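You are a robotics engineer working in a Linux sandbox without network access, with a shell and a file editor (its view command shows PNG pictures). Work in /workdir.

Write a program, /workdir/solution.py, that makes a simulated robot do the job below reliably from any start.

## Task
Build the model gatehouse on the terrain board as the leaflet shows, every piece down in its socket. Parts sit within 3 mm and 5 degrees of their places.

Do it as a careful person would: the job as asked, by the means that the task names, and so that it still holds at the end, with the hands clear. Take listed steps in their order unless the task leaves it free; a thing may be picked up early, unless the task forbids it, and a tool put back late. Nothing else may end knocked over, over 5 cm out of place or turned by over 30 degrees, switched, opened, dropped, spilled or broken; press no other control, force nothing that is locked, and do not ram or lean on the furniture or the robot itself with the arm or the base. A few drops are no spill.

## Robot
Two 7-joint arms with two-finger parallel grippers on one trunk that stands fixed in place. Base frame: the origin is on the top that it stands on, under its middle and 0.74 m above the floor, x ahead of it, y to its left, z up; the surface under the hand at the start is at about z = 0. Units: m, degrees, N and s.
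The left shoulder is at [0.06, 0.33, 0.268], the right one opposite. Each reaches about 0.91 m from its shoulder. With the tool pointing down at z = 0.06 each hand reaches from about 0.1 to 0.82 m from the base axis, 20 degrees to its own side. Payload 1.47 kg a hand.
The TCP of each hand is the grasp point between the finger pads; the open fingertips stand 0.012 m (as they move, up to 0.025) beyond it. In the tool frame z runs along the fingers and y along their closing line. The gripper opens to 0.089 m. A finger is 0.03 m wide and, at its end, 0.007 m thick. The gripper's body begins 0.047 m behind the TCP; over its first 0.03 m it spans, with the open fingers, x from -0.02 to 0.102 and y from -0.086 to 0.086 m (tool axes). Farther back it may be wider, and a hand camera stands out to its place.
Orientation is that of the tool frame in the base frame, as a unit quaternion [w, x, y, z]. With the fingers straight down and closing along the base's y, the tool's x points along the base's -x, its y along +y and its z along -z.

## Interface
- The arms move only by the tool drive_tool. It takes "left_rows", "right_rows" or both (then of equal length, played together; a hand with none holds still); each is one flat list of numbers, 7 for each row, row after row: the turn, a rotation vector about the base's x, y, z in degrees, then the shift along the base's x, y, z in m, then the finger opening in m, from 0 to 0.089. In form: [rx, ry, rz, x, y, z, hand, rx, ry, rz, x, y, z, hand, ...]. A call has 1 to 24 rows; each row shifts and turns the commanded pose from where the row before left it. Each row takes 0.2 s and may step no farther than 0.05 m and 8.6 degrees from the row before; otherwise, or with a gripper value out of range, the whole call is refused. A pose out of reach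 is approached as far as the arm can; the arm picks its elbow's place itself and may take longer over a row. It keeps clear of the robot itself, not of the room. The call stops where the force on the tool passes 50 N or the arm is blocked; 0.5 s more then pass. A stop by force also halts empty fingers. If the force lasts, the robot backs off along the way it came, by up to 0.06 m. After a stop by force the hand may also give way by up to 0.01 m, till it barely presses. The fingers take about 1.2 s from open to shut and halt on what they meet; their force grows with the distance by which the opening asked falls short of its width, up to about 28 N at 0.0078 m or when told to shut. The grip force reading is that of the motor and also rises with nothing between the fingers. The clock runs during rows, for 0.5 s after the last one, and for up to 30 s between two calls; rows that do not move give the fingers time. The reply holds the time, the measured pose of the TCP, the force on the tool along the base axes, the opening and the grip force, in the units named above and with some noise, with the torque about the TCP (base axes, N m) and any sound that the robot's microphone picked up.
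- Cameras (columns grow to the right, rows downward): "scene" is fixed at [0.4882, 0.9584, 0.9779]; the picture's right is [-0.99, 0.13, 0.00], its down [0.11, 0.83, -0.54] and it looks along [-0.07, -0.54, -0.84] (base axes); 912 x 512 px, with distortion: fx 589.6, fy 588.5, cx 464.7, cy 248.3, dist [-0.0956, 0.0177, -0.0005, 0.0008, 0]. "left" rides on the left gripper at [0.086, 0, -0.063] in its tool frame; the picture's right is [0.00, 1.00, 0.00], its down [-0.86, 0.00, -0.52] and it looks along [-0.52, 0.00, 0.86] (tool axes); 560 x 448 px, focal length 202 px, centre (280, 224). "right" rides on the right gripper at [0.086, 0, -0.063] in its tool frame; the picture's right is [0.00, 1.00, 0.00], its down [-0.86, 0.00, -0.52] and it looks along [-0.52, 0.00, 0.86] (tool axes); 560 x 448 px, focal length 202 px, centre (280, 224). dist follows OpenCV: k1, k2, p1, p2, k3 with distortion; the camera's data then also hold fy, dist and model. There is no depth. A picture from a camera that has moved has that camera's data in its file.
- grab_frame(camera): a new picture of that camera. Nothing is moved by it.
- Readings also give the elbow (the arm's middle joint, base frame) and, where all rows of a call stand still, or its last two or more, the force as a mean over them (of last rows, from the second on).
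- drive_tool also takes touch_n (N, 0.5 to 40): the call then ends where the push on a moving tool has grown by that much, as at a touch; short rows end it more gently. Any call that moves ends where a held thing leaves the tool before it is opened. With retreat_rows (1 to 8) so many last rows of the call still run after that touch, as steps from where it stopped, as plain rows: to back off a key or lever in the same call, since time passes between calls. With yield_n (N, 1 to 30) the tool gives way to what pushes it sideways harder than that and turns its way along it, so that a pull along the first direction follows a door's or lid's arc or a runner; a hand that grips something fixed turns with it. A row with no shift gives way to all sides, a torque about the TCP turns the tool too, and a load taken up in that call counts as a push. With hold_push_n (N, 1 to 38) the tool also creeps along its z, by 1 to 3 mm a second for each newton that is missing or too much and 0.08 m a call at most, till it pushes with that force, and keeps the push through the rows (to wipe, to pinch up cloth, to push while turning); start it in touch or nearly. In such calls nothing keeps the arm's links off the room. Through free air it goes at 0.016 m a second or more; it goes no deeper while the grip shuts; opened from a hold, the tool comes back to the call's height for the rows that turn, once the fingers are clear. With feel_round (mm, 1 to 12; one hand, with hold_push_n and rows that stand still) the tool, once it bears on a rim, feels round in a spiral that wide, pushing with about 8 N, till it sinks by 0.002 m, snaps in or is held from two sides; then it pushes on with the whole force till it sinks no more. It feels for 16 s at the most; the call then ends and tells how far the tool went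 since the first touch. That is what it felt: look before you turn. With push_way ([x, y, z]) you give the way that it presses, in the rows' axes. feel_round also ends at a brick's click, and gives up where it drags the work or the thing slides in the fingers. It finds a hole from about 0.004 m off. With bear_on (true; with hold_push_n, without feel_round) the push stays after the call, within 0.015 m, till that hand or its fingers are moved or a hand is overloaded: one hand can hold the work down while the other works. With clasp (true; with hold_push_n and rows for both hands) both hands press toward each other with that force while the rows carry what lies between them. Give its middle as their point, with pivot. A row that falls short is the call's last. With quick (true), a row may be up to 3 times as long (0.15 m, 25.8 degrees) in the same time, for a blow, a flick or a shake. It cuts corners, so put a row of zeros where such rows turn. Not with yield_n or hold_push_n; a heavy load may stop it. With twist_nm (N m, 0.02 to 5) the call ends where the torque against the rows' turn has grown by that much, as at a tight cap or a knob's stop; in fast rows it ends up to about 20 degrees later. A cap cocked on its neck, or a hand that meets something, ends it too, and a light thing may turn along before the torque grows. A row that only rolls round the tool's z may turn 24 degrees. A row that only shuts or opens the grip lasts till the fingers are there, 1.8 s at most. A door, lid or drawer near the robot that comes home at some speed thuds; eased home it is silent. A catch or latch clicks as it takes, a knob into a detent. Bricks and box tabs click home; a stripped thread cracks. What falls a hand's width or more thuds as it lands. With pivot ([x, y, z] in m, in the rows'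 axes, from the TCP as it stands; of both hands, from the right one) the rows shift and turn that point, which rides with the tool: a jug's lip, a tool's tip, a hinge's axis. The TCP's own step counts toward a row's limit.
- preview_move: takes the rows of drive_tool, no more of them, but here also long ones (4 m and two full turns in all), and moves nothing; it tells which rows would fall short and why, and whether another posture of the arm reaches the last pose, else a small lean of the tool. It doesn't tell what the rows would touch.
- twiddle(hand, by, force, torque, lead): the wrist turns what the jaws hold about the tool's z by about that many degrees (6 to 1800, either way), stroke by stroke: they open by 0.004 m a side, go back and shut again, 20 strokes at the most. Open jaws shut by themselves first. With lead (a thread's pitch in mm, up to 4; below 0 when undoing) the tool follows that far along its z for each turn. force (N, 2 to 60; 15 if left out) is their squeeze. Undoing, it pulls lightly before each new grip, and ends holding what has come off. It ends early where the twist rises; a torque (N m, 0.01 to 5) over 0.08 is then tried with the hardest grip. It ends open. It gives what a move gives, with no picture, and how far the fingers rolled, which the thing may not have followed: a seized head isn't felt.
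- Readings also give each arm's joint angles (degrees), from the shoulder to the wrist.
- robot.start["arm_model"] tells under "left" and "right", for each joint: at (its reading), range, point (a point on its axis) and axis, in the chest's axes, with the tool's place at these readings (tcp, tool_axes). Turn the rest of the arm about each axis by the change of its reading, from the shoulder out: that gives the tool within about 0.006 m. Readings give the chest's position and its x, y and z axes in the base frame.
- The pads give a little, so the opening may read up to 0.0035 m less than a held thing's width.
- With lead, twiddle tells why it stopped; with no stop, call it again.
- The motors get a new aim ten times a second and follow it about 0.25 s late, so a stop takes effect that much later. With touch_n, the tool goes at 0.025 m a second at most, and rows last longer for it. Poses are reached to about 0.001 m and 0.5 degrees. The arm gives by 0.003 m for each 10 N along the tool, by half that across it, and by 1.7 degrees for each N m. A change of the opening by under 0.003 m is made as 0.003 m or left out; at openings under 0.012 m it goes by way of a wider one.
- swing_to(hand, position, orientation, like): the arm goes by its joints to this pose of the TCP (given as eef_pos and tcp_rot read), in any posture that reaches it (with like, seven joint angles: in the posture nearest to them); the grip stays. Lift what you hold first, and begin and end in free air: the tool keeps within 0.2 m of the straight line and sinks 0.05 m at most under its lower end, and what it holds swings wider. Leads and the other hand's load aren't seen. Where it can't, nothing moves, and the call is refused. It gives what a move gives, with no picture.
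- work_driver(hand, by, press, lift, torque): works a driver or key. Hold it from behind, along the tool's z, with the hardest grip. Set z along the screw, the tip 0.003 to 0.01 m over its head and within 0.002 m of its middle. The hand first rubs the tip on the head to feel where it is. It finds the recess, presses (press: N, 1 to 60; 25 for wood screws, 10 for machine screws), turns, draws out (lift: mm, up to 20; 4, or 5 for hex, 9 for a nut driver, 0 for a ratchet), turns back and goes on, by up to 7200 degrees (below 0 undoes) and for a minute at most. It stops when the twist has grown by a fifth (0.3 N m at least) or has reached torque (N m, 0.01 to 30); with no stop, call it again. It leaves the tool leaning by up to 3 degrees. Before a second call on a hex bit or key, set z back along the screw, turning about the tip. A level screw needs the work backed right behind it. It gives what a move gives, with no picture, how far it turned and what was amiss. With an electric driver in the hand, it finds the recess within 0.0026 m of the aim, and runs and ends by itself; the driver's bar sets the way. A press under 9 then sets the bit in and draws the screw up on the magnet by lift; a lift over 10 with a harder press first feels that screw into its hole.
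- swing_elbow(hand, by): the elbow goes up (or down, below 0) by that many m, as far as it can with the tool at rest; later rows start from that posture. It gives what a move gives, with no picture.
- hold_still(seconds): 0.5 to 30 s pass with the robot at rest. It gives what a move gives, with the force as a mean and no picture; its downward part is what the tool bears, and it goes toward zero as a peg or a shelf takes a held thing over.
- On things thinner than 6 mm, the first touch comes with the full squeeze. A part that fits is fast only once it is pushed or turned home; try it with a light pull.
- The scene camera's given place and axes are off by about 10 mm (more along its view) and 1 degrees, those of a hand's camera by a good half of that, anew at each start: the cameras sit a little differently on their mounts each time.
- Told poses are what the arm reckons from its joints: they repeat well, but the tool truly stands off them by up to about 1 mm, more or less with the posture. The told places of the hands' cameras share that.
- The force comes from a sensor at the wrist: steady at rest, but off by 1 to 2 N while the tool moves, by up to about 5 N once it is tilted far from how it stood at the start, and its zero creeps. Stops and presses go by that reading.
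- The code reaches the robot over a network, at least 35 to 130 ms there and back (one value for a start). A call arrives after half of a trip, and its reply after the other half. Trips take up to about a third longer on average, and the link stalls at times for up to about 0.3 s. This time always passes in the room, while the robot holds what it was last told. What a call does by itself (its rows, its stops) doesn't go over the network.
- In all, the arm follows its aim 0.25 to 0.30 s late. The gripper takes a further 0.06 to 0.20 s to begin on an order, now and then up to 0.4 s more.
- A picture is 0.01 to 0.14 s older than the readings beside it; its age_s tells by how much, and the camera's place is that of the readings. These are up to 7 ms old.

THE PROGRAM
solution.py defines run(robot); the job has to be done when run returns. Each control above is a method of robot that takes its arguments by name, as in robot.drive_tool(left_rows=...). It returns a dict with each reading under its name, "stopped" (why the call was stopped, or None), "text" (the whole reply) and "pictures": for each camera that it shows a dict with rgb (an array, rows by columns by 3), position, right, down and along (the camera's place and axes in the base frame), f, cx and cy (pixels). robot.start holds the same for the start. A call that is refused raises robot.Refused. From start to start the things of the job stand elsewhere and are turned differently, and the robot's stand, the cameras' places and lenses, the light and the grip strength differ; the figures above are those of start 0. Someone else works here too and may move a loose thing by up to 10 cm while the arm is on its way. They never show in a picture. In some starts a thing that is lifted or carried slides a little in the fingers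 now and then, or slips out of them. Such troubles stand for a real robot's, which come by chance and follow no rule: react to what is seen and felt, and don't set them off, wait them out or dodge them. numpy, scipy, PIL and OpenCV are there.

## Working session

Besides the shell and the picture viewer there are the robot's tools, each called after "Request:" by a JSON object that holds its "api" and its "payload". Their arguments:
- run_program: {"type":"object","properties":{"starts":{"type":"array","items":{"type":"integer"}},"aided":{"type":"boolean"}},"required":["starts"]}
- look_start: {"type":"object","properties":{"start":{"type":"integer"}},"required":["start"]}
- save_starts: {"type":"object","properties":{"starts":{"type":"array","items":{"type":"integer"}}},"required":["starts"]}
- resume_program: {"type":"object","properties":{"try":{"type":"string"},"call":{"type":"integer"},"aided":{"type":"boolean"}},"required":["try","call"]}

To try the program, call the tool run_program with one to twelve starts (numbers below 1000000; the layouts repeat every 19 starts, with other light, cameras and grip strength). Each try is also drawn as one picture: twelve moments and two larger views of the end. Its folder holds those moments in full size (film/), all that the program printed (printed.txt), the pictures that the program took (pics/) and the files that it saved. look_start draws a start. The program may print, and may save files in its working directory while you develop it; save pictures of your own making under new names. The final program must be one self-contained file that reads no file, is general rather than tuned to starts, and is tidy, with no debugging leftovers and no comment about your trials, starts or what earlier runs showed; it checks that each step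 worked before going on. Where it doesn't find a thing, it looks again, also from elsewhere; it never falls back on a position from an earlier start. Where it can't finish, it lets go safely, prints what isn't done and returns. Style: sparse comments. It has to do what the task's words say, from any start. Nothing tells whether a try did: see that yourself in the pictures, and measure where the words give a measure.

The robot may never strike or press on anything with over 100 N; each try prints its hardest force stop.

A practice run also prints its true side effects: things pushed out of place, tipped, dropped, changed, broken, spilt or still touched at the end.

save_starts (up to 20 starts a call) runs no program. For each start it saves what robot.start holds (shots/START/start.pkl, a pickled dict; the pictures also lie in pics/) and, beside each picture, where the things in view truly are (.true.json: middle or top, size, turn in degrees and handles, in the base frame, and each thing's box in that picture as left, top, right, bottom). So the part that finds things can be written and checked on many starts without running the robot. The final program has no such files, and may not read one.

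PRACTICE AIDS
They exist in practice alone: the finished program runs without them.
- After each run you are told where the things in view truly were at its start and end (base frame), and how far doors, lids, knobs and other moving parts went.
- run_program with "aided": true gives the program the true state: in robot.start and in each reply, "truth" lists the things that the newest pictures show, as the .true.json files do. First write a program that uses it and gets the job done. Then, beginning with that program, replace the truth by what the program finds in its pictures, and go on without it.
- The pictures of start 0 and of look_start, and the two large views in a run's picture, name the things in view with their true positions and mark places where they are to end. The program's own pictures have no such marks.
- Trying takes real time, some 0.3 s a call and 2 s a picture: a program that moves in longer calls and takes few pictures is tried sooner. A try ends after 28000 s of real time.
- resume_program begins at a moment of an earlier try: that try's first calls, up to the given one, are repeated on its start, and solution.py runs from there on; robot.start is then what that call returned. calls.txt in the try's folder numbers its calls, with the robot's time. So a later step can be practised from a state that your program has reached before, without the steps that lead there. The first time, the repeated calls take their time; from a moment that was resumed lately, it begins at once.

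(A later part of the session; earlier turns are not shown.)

```bash
cd /workdir && cat src/h_build.py
```

```text
# ---------------------------------------------------------------- building

HOVER = 0.005
NUDGES = np.array([(0, 0), (0, 0), (0, 0), (1.2, 0), (-1.2, 0), (0, 1), (0, -1), (2.4, 0), (-2.4, 0)]) * MM
AWKWARD = 7
PATIENCE = 25


def host_of(n):
    """The step whose piece has the socket for piece n; None for the board."""
    return max((k for k in range(n) if np.allclose(STEPS[k].place[:2, 3], STEPS[n].place[:2, 3])), default=None)


class Builder:
    def __init__(self, robot):
        self.arms = Arms(robot)
        self.table = Table(self.arms)
        self.move, self.goal, self.checked = None, None, True

    def due(self):
        return [n for n in range(len(STEPS)) if n not in self.table.placed]

    def seat(self, n):
        """Where piece n belongs, given how the piece that bears it sits."""
        host = host_of(n)
        if host is None:
            return self.table.board.T @ STEPS[n].place
        return self.table.placed[host].T @ inverse(STEPS[host].place) @ STEPS[n].place

    def plan(self, n, pieces):
        """A move that brings one of the pieces to its socket, or else on its way there."""
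        table, seat = self.table, Thing(STEPS[n].shape, self.seat(n))
        for play in (LEEWAY, RELEASE):
            ends = [(Station(table, piece, [piece], play), piece.shape is seat.shape and Station(table, seat, [piece], RELEASE))
                    for piece in pieces]
            moves = [(move, True) for source, socket in ends if socket and (move := best_move(source, socket, 4))]
            if all(move.cost > AWKWARD for move, _ in moves):
                moves += [(move, False) for source, socket in ends if (move := detour(source, socket))]
            if moves:
                return min(moves, key=lambda option: option[0].cost)
        table.lose(pieces[0])
        raise Trouble(f'there is no way to take the {pieces[0].shape.name}')

    def approach(self, *goals, step=0.02, touch=5):
        if self.arms.drive(self.move.hand, *goals, step=step, touch_n=touch):
            raise Trouble('the hand met something')

    def withdraw(self):
        arms, hand, room = self.arms, self.move.hand, self.table.room()
        if arms.loaded_gripper(hand).at(arms.tool(hand)).gap(room) < MARGIN - 0.003:
            away = backed(arms.tool(hand), 0 if arms.held[hand] else self.move.source.grasps.depths[self.move.take])
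            arms.drive(hand, away, raised(away, rise(arms.loaded_gripper(hand).at(away), room)))

    def take(self):
        arms, table, (_, hand, source, k, _, leave) = self.arms, self.table, self.move
        piece, (grasp, width, depth, *_) = source.piece, (a[k] for a in source.grasps)
        self.goal = source.tools[k]
        arms.grip(hand, source.openings[k])
        table.go(hand, source.reach(hand, k).empty)
        table.check_round(piece, table.picture(hand))
        self.approach(backed(piece.T @ grasp, depth + 0.01))
        table.check_round(piece, table.picture(hand))
        table.lose(piece)
        self.approach(backed(piece.T @ grasp, depth), piece.T @ grasp, step=0.004, touch=4)
        arms.grip(hand, 0)
        if abs(arms.opening(hand) - width) > 0.002:
            arms.grip(hand, source.openings[k])
            raise Trouble(f'the fingers did not close on the {piece.shape.name} as they should')
        table.lost.remove(piece)
        miss = inverse(arms.tool(hand)) @ piece.T @ grasp
        miss = pose(miss[:3, 3] * [1, 0, 1], rot(1, turn_between(np.eye(4), miss)[1]))
        arms.held[hand], arms.grasped = Thing(piece.shape, miss @ inverse(source.grasps.tools[leave])), width
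        self.withdraw()

    def see_held(self, view):
        """Where the view shows the held piece. It can have slid down, or turned, between the pads."""
        held, tool, others = self.arms.held[self.move.hand], view.tool, self.table.things()
        sideways = unit(np.cross(tool[:3, 1], UP))
        pads = pose(apply(tool, 0.01 * UP), np.column_stack([sideways, tool[:3, 1], np.cross(sideways, tool[:3, 1])]))
        kept = tool @ held.T
        pitched = pads @ pose(R=rot(1, np.arange(-24, 25, 3) * DEG)) @ inverse(pads) @ kept
        fits = [Thing(held.shape, kept)]
        for starts, aside in (([kept], 0), (pitched, 0), (pitched, np.arange(-12, 13, 1.5))):
            slides = grid(aside * MM, np.arange(-30, 10) * MM).reshape(-1, 3) @ pads[:3, [0, 2, 1]].T
            fits.append(Thing(held.shape, search(held.shape, starts, slides, [view], others)[0][1]))
        for fit, (pitch, aside) in zip(fits, ((0.6, 0.2), (0.6, 0.1), (2, 0.1), (2, 1))):
            fit.T = align([fit], [view], others, pads, (0.3, pitch, 0.5, aside, 1, 1.5), (3, 2, 1.5)) @ fit.T
        worth = [merit(fit, [view], others) - doubt for fit, doubt in zip(fits, (0, 0.04, 0.13, 0.2))]
        best = np.argmax(worth) if max(worth) > 0.35 else 0
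        if best:
            held.T = inverse(tool) @ fits[best].T
        return fits[best]

    def aim(self, n):
        """The tool's pose with the held piece in its socket, as a picture from here has it."""
        table, view = self.table, self.table.picture(self.move.hand)
        held = self.see_held(view)
        rim = raised(self.seat(n), STEPS[n].depth)[:3, 3]
        seat = table.see_model(view, rim, [held])
        if host := table.placed.get(host_of(n)):
            seen = Thing(host.shape, seat @ host.T)
            seat = align([seen], [view], table.things([host]) + [held], pose(rim), (0, 0, 1, 1, 1, 0.5), (3, 2, 1.5)) @ seat
        seat = raised(level(raised(seat @ self.seat(n), STEPS[n].depth)), -STEPS[n].depth)
        return seat @ inverse(held.T) @ view.tool

    def hover(self, goal, height):
        """Brings the tool over a goal at which it has room, and down to a height above it."""
        arms, hand = self.arms, self.move.hand
        if gripper(arms.opening(hand)).at(goal).gap(self.table.room(unseen_height=-TOUCHING)) < 0.5 * MM:
            raise Trouble(f'the {arms.held[hand].shape.name} sits badly in the fingers')
        tool, above = arms.tool(hand), raised(goal, height)
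        if (above - tool)[2, 3] > 0:
            arms.drive(hand, raised(tool, (above - tool)[2, 3]))
        elif arms.drive(hand, raised(above, (tool - above)[2, 3]), above, touch_n=4):
            arms.drive(hand, raised(arms.tool(hand), 0.01))

    def insert(self, n):
        arms, hand, depth = self.arms, self.move.hand, STEPS[n].depth
        seated, home = self.aim(n), min(depth / 2, 0.0035)
        for along, across in NUDGES:
            for _ in range(3):
                self.hover(seated, depth + HOVER)
                seated = self.aim(n)
                if np.less(apart(arms.tool(hand), raised(seated, depth + HOVER)), (3 * MM, 3 * DEG)).all():
                    break
            goal = pose(along * np.cross(seated[:3, 1], UP) + across * seated[:3, 1]) @ seated
            above = raised(goal, max((arms.tool(hand) - goal)[2, 3] - 2 * MM, depth + 2 * MM))
            touched = arms.drive(hand, above, raised(goal, -2 * MM), step=0.0015, touch_n=3)
            seated = self.aim(n)
            if touched and host_of(n) is None and home < (arms.tool(hand) - seated)[2, 3] < depth + 1.5 * MM:
                arms.feel_round(hand)
                seated = self.aim(n)
            short = (arms.tool(hand) - seated)[2, 3]
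            if short < home:
                return
            if touched and abs(short - depth) < 0.007:
                lower = short - np.clip(short, depth - 2 * MM, depth + 0.3 * MM)
                self.take_rim_height(lower)
                seated = raised(seated, lower)
        raise Trouble(f'the {STEPS[n].shape.name} does not go into its socket')

    def take_rim_height(self, lower):
        """A piece that meets the rim early hangs lower, and so farther along the camera's ray, than it seemed."""
        held, tool = self.arms.held[self.move.hand], self.arms.tool(self.move.hand)
        ray = (held.T[:3, 3] - CAMERA) * [1, 0, 1]
        held.T = pose(ray * lower / max(-tool[2, :3] @ ray, 0.5 * length(ray))) @ held.T

    def release(self):
        arms, hand = self.arms, self.move.hand
        arms.held[hand] = None
        arms.grip(hand, min(arms.opening(hand) + RELEASE, WIDE_OPEN))
        self.withdraw()

    def place(self, n):
        table, (_, hand, _, _, socket, k) = self.table, self.move
        self.goal = socket.tools[k]
        table.go(hand, socket.reach(hand, k).laden)
        self.insert(n)
        piece = table.placed[n] = Thing(STEPS[n].shape, self.seat(n))
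        self.release()
        self.checked = self.seated(n, [table.tied(table.picture(hand), piece.middle)]) and bool(self.due())

    def set_down(self, station, k):
        arms, table, hand = self.arms, self.table, self.move.hand
        piece = Thing(station.piece.shape, station.tools[k] @ inverse(station.grasps.tools[self.move.leave]))
        self.goal = station.tools[k]
        table.go(hand, station.reach(hand, k).laden)
        goal = piece.T @ inverse(self.see_held(table.picture(hand)).T) @ arms.tool(hand)
        self.hover(goal, 0.025)
        goal = piece.T @ inverse(self.see_held(table.picture(hand)).T) @ arms.tool(hand)
        arms.drive(hand, raised(goal, 0.012), raised(goal, -0.008), step=0.002, touch_n=3)
        table.loose.append(piece)
        self.release()
        table.check_round(piece, table.picture(hand))

    def put_aside(self):
        _, hand, source, take, _, leave = self.move
        count = len(source.tools)
        alike = np.arange(leave, leave + count, count // len(source.piece.shape.turns)) % count
        options = ((station, k) for station in free_stations(self.table, source.piece) for k in alike
                   if station.costs[k] < 2 + station.slant[k] and station.reach(hand, k))
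        self.set_down(*next(options, (source, take)))

    def seated(self, n, views):
        """Whether the views show piece n down in its socket rather than on its rim or askew."""
        piece = self.table.placed[n]
        others, rim = self.table.things([piece]), min(STEPS[n].depth, 0.008)
        down = settle(piece, views, others, (0, 0, 1.2, 0.7, 0.7, 0), (3, 2, 1.5))
        starts = [raised(piece.T, rim)] + [raised(piece.T, rim / 2) @ pose(R=rot(axis, angle * DEG))
                                           for axis in (0, 1) for angle in (-9, 9)]
        fits = [settle(Thing(piece.shape, T), views, others, (3, 3, 3, 2, 2, 1.5)) for T in starts]
        rivals = [merit(fit, views, others) - 0.04 for fit in fits if np.greater(fit.off(down.T), (2.5 * MM, 4 * DEG)).any()]
        if merit(down, views, others) < max([0.42, *rivals]):
            return False
        piece.T = down.T
        return True

    def inspect(self):
        """Looks the model over; what is no longer in its place counts as lost."""
        table, views = self.table, []
        doubted, shown = sorted(table.placed), {n: [] for n in table.placed}
        for attempt in range(7 if table.placed else 1):
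            point = table.placed[doubted[attempt % len(doubted)]].middle if attempt > 2 else table.board.middle + 0.05 * UP
            if view := table.look(point, 0.26, earlier=views):
                views.append(table.tied(view, point))
                for n in doubted:
                    shown[n] += [view] * int(share_seen(view, table.placed[n], table.things([table.placed[n]])) > 0.25)
                doubted = [n for n in doubted if len(shown[n]) < 2 or not self.seated(n, shown[n])]
                if not doubted:
                    break
        if not views:
            raise Trouble('the model cannot be looked at')
        for n in reversed(doubted):
            if shown[n] and n not in map(host_of, table.placed) and not self.seated(n, shown[n]):
                table.lost.append(table.placed.pop(n))
        self.checked = True

    def open_sockets(self, shape):
        return [n for n in self.due() if STEPS[n].shape is shape and host_of(n) not in self.due()]

    def recover(self, lost):
        """Finds a lost thing again; it may have ended up in its socket."""
        table, sockets = self.table, self.open_sockets(lost.shape)
        hints = [self.seat(n) for n in sockets]
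        if lost.shape is PORTCULLIS:
            hints += [block.T @ IN_BLOCK for block in table.loose if block.shape is BLOCK]
        thing = table.seek(lost, [T for T in hints if lost.off(T)[0] > 0.01])
        for n in sockets:
            if n in self.due() and np.less(thing.off(self.seat(n)), (2.5 * MM, 4 * DEG)).all():
                table.loose.remove(thing)
                table.placed[n] = Thing(thing.shape, self.seat(n))

    def fetch(self, n):
        table = self.table
        pieces = [thing for thing in table.loose if thing.shape is STEPS[n].shape]
        if not pieces:
            return self.recover(Thing(STEPS[n].shape, self.seat(n)))
        over_board = Solid.boxes(BOARD.lo.min(0) + 0.01 * UP, BOARD.hi.max(0) + 0.2 * UP).at(table.board.T)
        on_board = [thing for thing in table.loose if thing.bounds.gap(over_board) < 0]
        self.move, straight = self.plan(n, [max(on_board, key=lambda thing: thing.middle[2])] if on_board else pieces)
        self.take()
        if straight:
            self.place(n)
        else:
            self.set_down(self.move.target, self.move.leave)

    def get_clear(self):
        arms, hand = self.arms, self.table.active
        if self.move and hand == self.move.hand:
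            self.withdraw()
            if arms.held[hand]:
                self.put_aside()
            if arms.asked[hand] == 0:
                arms.grip(hand, arms.grasped)
        self.move = self.goal = None

    def build(self):
        table, tries = self.table, Counter()
        table.survey()
        while self.due() or not self.checked:
            tries[len(table.placed)] += 1
            if tries[len(table.placed)] > PATIENCE:
                raise Trouble('too many attempts came to nothing')
            try:
                self.get_clear()
                if table.lost:
                    self.recover(table.lost.pop(0))
                elif not self.checked:
                    self.inspect()
                else:
                    self.fetch(self.due()[0])
            except Trouble as trouble:
                print(f'Trouble: {trouble}.')
                self.checked = False
                if isinstance(trouble, Dropped):
                    table.lost.append(trouble.piece)
                elif self.goal is not None:
                    table.bad_tools.append(self.goal)

    def finish(self):
        """Leaves nothing in the hands and gets them away from the model."""
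        arms, hand = self.arms, self.table.active
        with suppress(Trouble):
            self.get_clear()
        with suppress(Trouble):
            if hand and arms.held[hand]:
                arms.drive(hand, raised(arms.tool(hand), -arms.tool(hand)[2, 3]), step=0.004, touch_n=3)
                self.release()
        for _ in range(3):
            with suppress(Trouble):
                self.table.make_way()


def run(robot):
    builder = Builder(robot)
    try:
        builder.build()
    except Trouble as trouble:
        print(f'Giving up: {trouble}.')
    builder.finish()
    if builder.due():
        print('Not in place:', ', '.join(STEPS[n].shape.name for n in builder.due()) + '.')
    else:
        print('All pieces are in their sockets.' if builder.checked else 'All pieces are set, but the last check failed.')
```

```bash
cd /workdir && cat src/f_survey.py
```

```text
# ---------------------------------------------------------------- finding things

AIM = unit(np.array([-0.28, 0, 0.96]))
CELL = 0.01
TABLE = grid(np.arange(-0.8, 1.4, CELL), np.arange(-1.3, 1.3, CELL))
LEAFLET_HEIGHT, LOOSE_HEIGHT = 0.275, 0.09
DOUBTFUL, SURE = 0.45, 0.58


def layer(height):
    """The table and all up to that height over it, with room left for the shoulders."""
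    boxes = box(4, 4, -0.5, min(height, 0.15), None)
    if height > 0.15:
        boxes += pierced(box(4, 4, 0, height, None), [(0.34, 0.34, *SHOULDER[hand][:2]) for hand in HANDS])
    return Solid.boxes(*(np.array([b[k:k + 3] for b in boxes]) for k in (0, 3)))


def find_board(views):
    cells = TABLE + BOARD_TOP * MM * UP
    green = ndimage.uniform_filter(on_plane(views, cells, lambda view: view.like('green'), reach=2)[0], 23)
    for cell in peaks(green, 25, 0.08, 3):
        for view in best_views(views, cells[cell], count=3):
            T = search(BOARD, spun(np.eye(4), TABLE[cell], step=4 * DEG), patch(0.056, 0.007), [view])[0][1]
            board = settle(Thing(BOARD, T), [view], (), (0.7, 0.7, 4, 8, 8, 8))
            if min(evidence(board, [view])) > 0.45:
                return Thing(BOARD, raised(level(board.T), -board.T[2, 3]))


def find_leaflet(views, board):
    """It stands somewhere behind the board and faces it."""
    starts = [board.T @ pose((x, 0.36, 0), rot(2, yaw * DEG)) @ LEAFLET_LEAN
              for x in (-0.15, 0, 0.15) for yaw in range(-30, 31, 3)]
    points = apply(board.T @ pose((0, 0.36, 0)) @ LEAFLET_LEAN, LEAFLET.inner * [1.4, 1, 1])
    views = sorted(views, key=lambda view: -view.shows(points).mean())[:4]
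    T = search(LEAFLET, starts, patch(0.09, 0.009), views)[0][1]
    leaflet = settle(Thing(LEAFLET, T), views, (), (0, 0, 4, 10, 10, 0), (8, 5, 3, 2))
    return leaflet if evidence(leaflet, views)[1] > 0.45 else None


def find_top(views, things):
    """The table's top: the rectangle that holds the most wood, as a pose and its half sides."""
    wood, weight = on_plane(views, TABLE, lambda view: view.like('wood'), things, reach=1.5)
    worth = np.where(weight > 0, np.where(wood > 0.7, 1, -0.6), -0.05)
    steps = np.arange(-1.5, 1.5, CELL)
    middle, best = TABLE[worth > 0].mean(0), (-np.inf,)
    for T in pose(middle, rot(2, np.arange(90) * DEG)):
        cells = (apply(T, grid(steps, steps)) - TABLE[0, 0]) / CELL
        turned = ndimage.map_coordinates(worth, (cells[..., 0], cells[..., 1]), order=0, cval=-1)
        spans = [(len(steps) // 2 - 30, len(steps) // 2 + 30)] * 2
        for axis in (0, 1) * 2:
            run = np.r_[0, np.moveaxis(turned, axis, 0)[:, slice(*spans[1 - axis])].sum(1).cumsum()]
            end = np.argmax(run - np.minimum.accumulate(run))
            spans[axis] = np.argmin(run[:end + 1]), end
        if run[end] - run[spans[1][0]] > best[0]:
            ends = steps[0] + (np.array(spans) - 0.5) * CELL
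            best = run[end] - run[spans[1][0]], T @ pose((*ends.mean(1), 0)), np.ptp(ends, axis=1) / 2
    return best[1:]


def sighting(view, board):
    """The view, some points of the board and the pixels at which they show."""
    if view.shows(apply(board.T, BOARD.inner)).mean() < 0.5 or length(view.T[:3, 3] - board.middle) > 0.55:
        return None
    starts = [board.T]
    if view.camera.slack > MM:
        starts = [raised(board.T, z * MM) @ pose(R=rot(2, a * DEG)) for a in (-3, 0, 3) for z in (-14, -7, 0, 7, 14)]
        starts = [T for _, T in search(BOARD, starts, patch(0.04, 0.004), [view])[:3]]
    fits = [settle(Thing(BOARD, T), [view], (), (2, 2, 3, 10, 10, 10), (8, 5, 3, 2, 1.5, 1.5)) for T in starts]
    seen = max(fits, key=lambda fit: evidence(fit, [view])[0])
    if evidence(seen, [view])[0] > 0.68:
        points = visible_edges(view, seen, limit=150)[0]
        return view, apply(inverse(seen.T), points), view.project(points)


def calibrate(sightings, board):
    """Finds how each hand camera sits on its mount, and the board with it."""
    cameras = list(dict.fromkeys(view.camera for view, *_ in sightings))
    spread = np.r_[np.array([0.1, 0.1, 5, 20, 20, 1]), np.tile([1, 1, 1, 8, 8, 8], len(cameras))]
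    spread *= np.tile([DEG] * 3 + [MM] * 3, len(cameras) + 1)

    def misfit(x):
        T, *fixes = map(twist, (x * spread).reshape(-1, 6))
        for camera, fix in zip(cameras, fixes):
            camera.fix = fix
        return np.hstack([x] + [(view.project(apply(board.T @ T, p)) - uv).ravel() / 2 for view, p, uv in sightings])

    x = least_squares(misfit, np.zeros(len(spread)), loss='soft_l1').x
    misfit(x)
    for camera in cameras:
        camera.slack = MM
    return Thing(BOARD, board.T @ twist((x * spread)[:6]))


def merit(thing, views, others):
    edge, colour = evidence(thing, views, others)
    return edge * np.sqrt(colour)


def heat_map(views, ground, cells, measure, heights, things):
    heat = np.zeros(cells.shape)
    heat[cells] = on_plane(views, ground[cells] + np.outer(heights, UP)[:, None], measure, things, reach=0.6)[0].mean(0)
    return heat


def guesses(shape, rests, views, ground, cells, things, count):
    """Where on these cells of the ground a thing of this shape may rest, each with its merit."""
    height = 2 * min(apply(rest, shape.middle)[2] for rest in rests)
    heat = heat_map(views, ground, cells, lambda view: view.clutter * LIKENESS[shape.body_colours].max(0)[view.codes],
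                    np.multiply([0.2, 0.5, 0.8], height), things)
    offsets = patch(max(0.024, 0.5 * shape.size[:2].max()), 0.003)
    for cell in peaks(ndimage.gaussian_filter(heat, shape.size[:2].min() / CELL / 4), 5, 0.12, count):
        near = best_views(views, ground[cell] + height / 2 * UP, things, 3)
        for rest in rests if near else ():
            starts = spun(rest, ground[cell], 2 * np.pi / (len(shape.turns) if abs(rest[2, 2]) > 0.99 else 1))
            for _, T in search(shape, starts, offsets, near)[:2]:
                fit = settle(Thing(shape, T), near, things)
                yield merit(fit, near, things), fit


def tumbled(guess, views, things):
    """Poses near a guess, at any height and slant, each with its merit."""
    shape, middle, random = guess.shape, pose(guess.shape.middle), np.random.default_rng(0)
    starts = pose(guess.middle, Rotation.random(2000 // len(shape.turns), random).as_matrix()) @ inverse(middle)
    found = search(shape, starts, cube(0.016, 0.008), views)
    for keep, angle, step in ((40, 7 * DEG, 0.004), (15, 3 * DEG, 0.002)):
        wobbles = middle @ pose(R=Rotation.from_rotvec(random.normal(0, angle, (12, 3))).as_matrix()) @ inverse(middle)
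        found = search(shape, np.vstack([T @ wobbles for _, T in found[:keep]]), cube(2 * step, step), views)
    for _, T in search(shape, [guess.T], cube(0.012, 0.002), views) + found[:30:3]:
        fit = settle(settle(Thing(shape, T), views, things, (8, 8, 8, 5, 5, 5)), views, things, (4, 4, 4, 3, 3, 3))
        yield merit(fit, views, things), fit


def clearance(thing, others):
    near = [other.shape.solid.at(other.T) for other in others if thing.bounds.gap(other.bounds) < 0.01]
    return thing.shape.solid.at(thing.T).gap(Solid.join(near))[0] if near else 0.01


def overlaps(thing, others):
    return clearance(thing, others) < -4 * MM


def can_rest(thing, others):
    """Whether it touches the table or another thing without reaching into them."""
    return abs(min(apply(thing.T, thing.shape.corners)[:, 2].min(), clearance(thing, others))) < 3.5 * MM


def beside(things, distance):
    """The cells of the table that lie within a distance of the things."""
    near = np.zeros(TABLE.shape[:2], bool)
    for thing in things:
        near |= outside(apply(inverse(thing.T), TABLE + thing.middle[2] * UP) - thing.shape.middle, thing.shape.size / 2) < distance
    return near


def sort_out(wanted, views, cells, things):
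    """The upright things of the wanted shapes that the views show."""
    wanted, found = list(wanted), []
    for floor in (0.55, 0.45, 0.4):
        options = [guess for shape in dict.fromkeys(wanted) for guess in guesses(
            shape, shape.rests[:1], views, TABLE, cells & ~beside(found, 0.008), things + found, 3 + 2 * wanted.count(shape))]
        for worth, thing in sorted(options, key=lambda guess: -guess[0]):
            if worth > floor and thing.shape in wanted and not overlaps(thing, things + found):
                wanted.remove(thing.shape)
                found.append(thing)
    return found


class Table:
    """What is known of the table, and the looks that find it out."""

    def __init__(self, arms):
        self.arms, self.active, self.rests = arms, None, {}
        self.views = [arms.view(hand, arms.robot.start['pictures'].get(hand)) for hand in HANDS]
        self.board = self.leaflet = self.top = self.half_sides = None
        self.loose, self.lost, self.placed, self.walls, self.unknown, self.bad_tools = [], [], {}, [], [], []
        self.unseen_height = 0

    def things(self, but=()):
        return [t for t in (self.board, self.leaflet, *self.placed.values(), *self.loose) if t and t not in but]

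    def room(self, but=(), unseen_height=None):
        """All but the arms. What has not just been seen may stand anywhere, up to some height."""
        solids = [layer(self.unseen_height if unseen_height is None else unseen_height), MAST, *self.walls, *self.unknown]
        solids += [thing.bounds for thing in self.things(but)]
        return Solid.join(solids + [LEAFLET_STAND.at(self.leaflet.T)] if self.leaflet else solids)

    def hides(self, point, eyes, but=(), skip=0.008):
        """For each eye, whether a thing stands between it and the point."""
        ways = unit(eyes - point)[:, None] * np.arange(skip, 0.14, 0.008)[:, None]
        return Solid(pose(point + ways), 0.0).gap(Solid.join([thing.bounds for thing in self.things(but)]), 0.002) < 0

    def other_arm(self, hand):
        """The other arm once it has made way, with the berth that the robot gives it."""
        other = OTHER[hand]
        body = self.arms.body(other, self.rests.get(other) if self.active == other else None)
        return body.grown(0.035 * (body.frames[0, :, 2, 3] > 0.24))

    def world(self, hand):
        return self.room() + self.other_arm(hand)

    def find_walls(self, doubt):
        """Shuts off all that lies beyond the top, except at the front where one would sit."""
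        self.top, self.half_sides = find_top(self.views, [self.leaflet] if self.leaflet else [])
        self.walls = []
        for k in range(4):
            side = self.top @ pose(R=rot(2, k * np.pi / 2))
            shoulders = apply(inverse(side), np.array(list(SHOULDER.values())))[:, 0].max() + 0.148
            if not self.board or side[:3, 0] @ self.board.T[:3, 1] > -0.7:
                beyond = pose((max(self.half_sides[k % 2] - doubt, shoulders) + 0.5, 0, 0))
                self.walls.append(Solid((side @ beyond)[None], (0.5, 3, 2)))

    def choose_rests(self):
        """For each arm a posture in which it is out of the other one's way."""
        turns = np.tile(rot(2, np.arange(-165, 166, 15) * DEG), (2, 1, 1))
        offsets = np.repeat([[0.3, 0, 0.17], [0.3, 0, 0.3]], len(turns) // 2, 0)
        for hand in HANDS:
            tools = pose(SHOULDER[hand] + (turns @ offsets[..., None])[..., 0], turns @ rot(2, np.pi) @ TOOL_DOWN)
            q, spots = np.array([min(postures(hand, T), key=strain) for T in tools]), tools[:, :3, 3] * [1, 1, 0]
            world = self.room() + STANDS[OTHER[hand]]
            away = np.minimum(length(spots - self.board.middle), length(spots - SHOULDER[OTHER[hand]] * [1, 1, 0]) - 0.25)
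            worth = np.minimum(away, 0.55) - 0.06 * np.abs(q[:, 0]) + 40 * self.arms.gaps(hand, q, world)
            for self.rests[hand] in q[np.argsort(-worth)]:
                with suppress(Trouble):
                    self.arms.route(hand, self.rests[hand], world)
                    break

    def make_way(self):
        hand = self.active
        if hand in self.rests:
            self.arms.go(hand, self.rests[hand], self.world(hand))
        self.active = None

    def go(self, hand, q):
        if self.active != hand:
            self.make_way()
            self.active = hand
        self.arms.go(hand, q, self.world(hand))

    def look(self, point, distance, hands=HANDS, earlier=()):
        """A view of the point, from another side than the earlier views; None if no hand gets there."""
        yaws, tilts = (a.ravel() for a in np.meshgrid(np.arange(0, 360, 30) * DEG, np.arange(-30, 61, 15) * DEG))
        R = rot(2, yaws) @ rot(1, tilts) @ TOOL_DOWN
        tools = pose(point - R @ (CAMERA + AIM * distance), R)
        cost = 2 * np.arccos(-R[:, 2] @ AIM) ** 2 + 0.5 * tilts ** 2
        if self.placed:
            cost += 1.5 * self.hides(point, point - R @ AIM, skip=0.045)
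        for view in earlier:
            cost += 2 * np.exp(-(length(R @ AIM - unit(point - view.T[:3, 3])) / 0.3) ** 2)
            cost += 0.7 * np.maximum(R[:, :, 1] @ view.T[:3, 0], 0) ** 2
        sight = Solid.rod(CAMERA + AIM * 0.04, CAMERA + AIM * max(distance - 0.14, 0.05), 0.015).at(tools)
        options = []
        for hand in hands:
            world = self.world(hand)
            clear = (gripper(self.arms.opening(hand)).at(tools).gap(world) > MARGIN) & (sight.gap(world + STANDS[hand]) > 0)
            found = [np.zeros((0, 8))]
            for k in np.flatnonzero(clear):
                q = postures(hand, tools[k])
                total = cost[k] + strain(q) + 0.5 * length((q - self.arms.joints(hand)) * LEVERS) + 0.7 * (hand != self.active)
                found.append(np.column_stack([total, q])[np.argsort(total)[:6:2]])
            found = np.vstack(found)
            options += [(row[0], hand, row[1:]) for row in found[self.arms.gaps(hand, found[:, 1:], world) > MARGIN]]
        for _, hand, q in sorted(options, key=lambda option: option[0])[:12:3]:
            try:
                self.go(hand, q)
            except Trouble:
                continue
            return self.picture(hand)

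    def picture(self, hand):
        self.arms.pause()
        return self.arms.view(hand)

    def look_round(self, hand):
        arms = self.arms
        arms.drive(hand, raised(arms.tool(hand), max(0.37 - arms.tool(hand)[2, 3], 0.01)), step=0.03)
        q = arms.joints(hand)
        for turn in np.array([120, 0, -120]) * np.copysign(DEG, q[6]):
            try:
                arms.go(hand, np.r_[q[:6], turn], self.world(hand))
                self.views.append(self.picture(hand))
            except Trouble:
                continue

    def take_bearings(self):
        for hand in HANDS:
            self.look_round(hand)
        self.unseen_height = LEAFLET_HEIGHT
        spots = list(grid(np.arange(0.3, 0.7, 0.3), np.arange(-0.6, 0.7, 0.3)).reshape(-1, 3))
        while True:
            self.board = self.board or find_board(self.views)
            self.leaflet = self.board and find_leaflet(self.views, self.board)
            self.find_walls(0.015)
            if self.leaflet or not spots:
                break
            self.views += filter(None, [self.look(spots.pop(), 0.45)])
        if not self.leaflet:
            raise Trouble('the board and its leaflet were not found')
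        self.unseen_height = LOOSE_HEIGHT
        self.choose_rests()

    def sight_board(self, hand):
        sightings, earlier = [], []
        for distance in (0.26, 0.22, 0.26, 0.22, 0.3, 0.3):
            view = len(sightings) < 4 and self.look(self.board.middle, distance, [hand], earlier)
            if view:
                earlier.append(view)
                sightings += filter(None, [sighting(view, self.board)])
        self.views += earlier
        return sightings

    def cover(self, wanted, hands, views):
        """Adds views until the wanted cells are seen twice from near by."""
        cells, wanted, new = TABLE + 0.025 * UP, wanted.copy(), list(views)
        times = np.zeros(wanted.shape)
        while True:
            for view in new:
                near = length(cells - view.T[:3, 3]) < 0.43
                times[near] += view.shows(cells[near], [self.leaflet, *self.placed.values()])
            lack = wanted * np.maximum(2 - times, 0)
            urge = ndimage.gaussian_filter(lack, 7) * ndimage.binary_opening(lack, np.ones((3, 3)))
            if not urge.any():
                return views
            point = TABLE[np.unravel_index(urge.argmax(), urge.shape)]
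            wanted &= length(TABLE - point) > 0.06
            new = list(filter(None, [self.look(point, 0.28, hands, best_views(views, point, count=2))]))
            views += new

    def open_top(self, inset):
        """The cells of the table's top on which something loose can stand."""
        cells = outside(apply(inverse(self.top), TABLE)[..., :2], self.half_sides) < -inset
        fixed = Solid.join([MAST, *STANDS.values(), self.board.bounds, self.leaflet.bounds, LEAFLET_STAND.at(self.leaflet.T)])
        cells[cells] = Solid(pose(TABLE[cells] + 0.02 * UP)[:, None], 0.0).gap(fixed, inset + MM) > inset
        return cells

    def survey(self):
        self.take_bearings()
        sightings, self.active = [], HANDS[1]
        for hand in HANDS:
            sightings += self.sight_board(hand)
            self.board = calibrate(sightings, self.board)
            self.find_walls(0.005)
            own = length(TABLE - SHOULDER[hand]) <= length(TABLE - SHOULDER[OTHER[hand]])
            self.cover(own & self.open_top(0.025) & (length(TABLE - self.board.middle) < 0.48), [hand], self.views)
        self.board = calibrate(list(filter(None, (sighting(view, self.board) for view in self.views))), self.board)
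        self.leaflet = find_leaflet(self.views, self.board) or self.leaflet
        self.find_walls(0.005)
        self.take_stock()
        self.views.clear()

    def take_stock(self):
        cells = self.open_top(0.015) & (length(TABLE - self.board.middle) < 0.6)
        missing = [step.shape for step in STEPS if step.shape is not PORTCULLIS] + [BLOCK]
        for _ in range(3):
            found = sort_out(missing, self.views, cells & ~beside(self.loose, 0.008), self.things())
            self.loose += found
            for thing in found:
                if self.confirm(thing):
                    missing.remove(thing.shape)
                else:
                    self.loose.remove(thing)
            self.note_unknown()
            if not missing:
                break
            for solid in sorted(self.unknown, key=lambda solid: length(solid.frames[0, 0, :3, 3] - self.board.middle))[:3]:
                point = solid.frames[0, 0, :3, 3]
                self.views += filter(None, [self.look(point, 0.22, earlier=best_views(self.views, point, count=2))])
        for block in [thing for thing in self.loose if thing.shape is BLOCK]:
            self.loose.append(Thing(PORTCULLIS, block.T @ IN_BLOCK))
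        self.note_unknown()

    def confirm(self, thing):
        """Looks closer at a thing unless the views leave no doubt."""
        others = self.things([thing])
        near = best_views(self.views, thing.middle, others, 3)
        if len(near) > 1 and length(near[1].T[:3, 3] - thing.middle) < 0.45 and merit(thing, near, others) > 0.53:
            return True
        view = self.look(thing.middle, 0.2, earlier=near[:1])
        self.views += filter(None, [view])
        return not view or self.sees(thing, view)

    def note_unknown(self):
        """Marks what else stands on the table."""
        cells = self.open_top(0.05) & ~beside(self.loose, 0.02)
        heat = heat_map(self.views, TABLE, cells, lambda view: view.clutter, [0.005, 0.02], self.things())
        labels, count = ndimage.label(ndimage.binary_opening(heat > 0.7, np.ones((3, 3))))
        self.unknown = []
        for k in range(count):
            middle, sides, angle = cv2.minAreaRect(TABLE[labels == k + 1][:, :2].astype(np.float32))
            self.unknown.append(Solid(pose((*middle, 0.025), rot(2, angle * DEG))[None], np.r_[np.add(sides, 0.02), 0.05] / 2))

    def sees(self, thing, view, floor=0.45):
        """Whether the view shows the thing about where it was; if so, its place is brought up to date."""
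        others, pivot = self.things([thing]), pose(thing.middle)
        starts = pivot @ pose(R=rot(2, np.arange(-8, 9, 4) * DEG)) @ inverse(pivot) @ thing.T
        fits = [settle(Thing(thing.shape, T), [view], others)
                for T in (thing.T, search(thing.shape, starts, patch(0.009, 0.0015), [view])[0][1])]
        worth = [merit(fit, [view], others) for fit in fits]
        best = int(worth[1] > worth[0] + 0.04)
        if worth[best] > floor:
            thing.T = fits[best].T
        return worth[best] > floor

    def lose(self, thing):
        self.loose.remove(thing)
        self.lost.append(thing)

    def recheck(self, view, but=()):
        """The loose things that should show in the view and do not; they count as lost."""
        near = [thing for thing in self.loose if thing not in but and length(thing.middle - view.T[:3, 3]) < 0.3
                and share_seen(view, thing, self.things([thing])) > 0.8]
        gone = [thing for thing in near if not self.sees(thing, view, 0.3)]
        for thing in gone:
            self.lose(thing)
        return gone

    def check_round(self, piece, view):
        """Makes sure that the piece and its neighbours are still where they were."""
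        gone = self.recheck(view, [piece])
        if not self.sees(piece, view, 0.4):
            self.lose(piece)
            gone.append(piece)
        if gone:
            raise Trouble(f'the {gone[-1].shape.name} is not where it was')

    def see_model(self, view, point, others=()):
        """Brings the model's place up to date and gives what remains of its offset in this view."""
        model, pivot = [self.board, *self.placed.values()], pose(point)
        motion = align(model, [view], [*self.loose, *others], pivot, (0.4, 0.4, 2, 4, 4, 1.5), (8, 5, 3, 2, 1.5))
        seen = motion @ pivot
        flat = raised(level(seen), point[2] - seen[2, 3]) @ inverse(pivot)
        moved = evidence(Thing(BOARD, motion @ self.board.T), [view], [*self.things([self.board]), *others])[0] < 0.45
        if moved:
            flat = (find_board([view]) or self.board).T @ inverse(self.board.T)
        for thing in model:
            thing.T = flat @ thing.T
        if moved:
            raise Trouble('the board is not where it was')
        return motion @ inverse(flat)

    def tied(self, view, point):
        """The view, shifted so that it shows the model exactly at its known place."""
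        view.told = inverse(self.see_model(view, point)) @ view.told
        return view

    def ground(self):
        return TABLE + beside([self.board], 0)[..., None] * BOARD_TOP * MM * UP

    def study(self, guess, views):
        """Looks at a guess from near by; gives the thing as it really lies, if it is there, and its merit."""
        shape, looks, near = guess.shape, [], []
        for _ in range(5):
            if len(near) < 3 and (view := self.look(guess.middle, 0.21, earlier=looks)):
                looks.append(view)
                self.recheck(view)
                near += [view] * int(share_seen(view, guess, self.things()) > 0.5)
        things = self.things()
        near += best_views(views, guess.middle, things, 3 - len(near))
        views += looks
        if len(near) < 2:
            return 0, None
        cells = length(TABLE - guess.middle * [1, 1, 0]) < 0.05
        options = [(worth + 0.04, thing) for worth, thing in guesses(shape, shape.rests, near, self.ground(), cells, things, 1)
                   if can_rest(thing, things)]
        if max((worth for worth, _ in options), default=0) < 0.78:
            options += [(worth, thing) for worth, thing in tumbled(guess, near, things) if can_rest(thing, things)]
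        return max(options, key=lambda option: option[0], default=(0, None))

    def seek(self, lost, hints=()):
        """Looks for a thing in widening circles round its last place, however it lies."""
        shape, distance, ground = lost.shape, length(TABLE - lost.middle * [1, 1, 0]), self.ground()
        top = (self.open_top(0) | beside([self.board], 0.01)) & ~beside(self.placed.values(), -0.005)
        views, hints, best = [], [lost, *(Thing(shape, T) for T in hints)], (DOUBTFUL, None)
        for radius in (0.05, 0.14, 0.25, 0.45, 0.8):
            known = len(views)
            for view in self.cover(top & (distance < radius) & ~beside(self.loose, -0.005), HANDS, views)[known:]:
                self.recheck(view)
            things = self.things([self.board])
            cells = top & (distance < radius + 0.12) & ~beside(self.loose, -0.005)
            options = [option for option in guesses(shape, shape.rests, views, ground, cells, things, 6)
                       if not overlaps(option[1], things)]
            for hint in hints:
                if near := best_views(views, hint.middle, things, 3):
                    options += [option for option in tumbled(hint, near, things) if can_rest(option[1], self.things())]
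            for _ in range(2):
                worth, guess = max(options, key=lambda option: option[0], default=(0, None))
                if worth < 0.25:
                    break
                best = max(best, self.study(guess, views), key=lambda option: option[0])
                if best[0] > SURE:
                    return self.regain(best[1])
                options = [option for option in options if length(option[1].middle - guess.middle) > 0.03]
                hints = [hint for hint in hints if length(hint.middle - guess.middle) > 0.03]
                top &= length(TABLE - guess.middle * [1, 1, 0]) > 0.02
        if not best[1]:
            raise Trouble(f'a {shape.name} was not found')
        return self.regain(best[1])

    def regain(self, thing):
        self.unknown = [solid for solid in self.unknown if solid.gap(Solid(pose([thing.middle]), 0.0)) > 0]
        self.loose.append(thing)
        return thing
```

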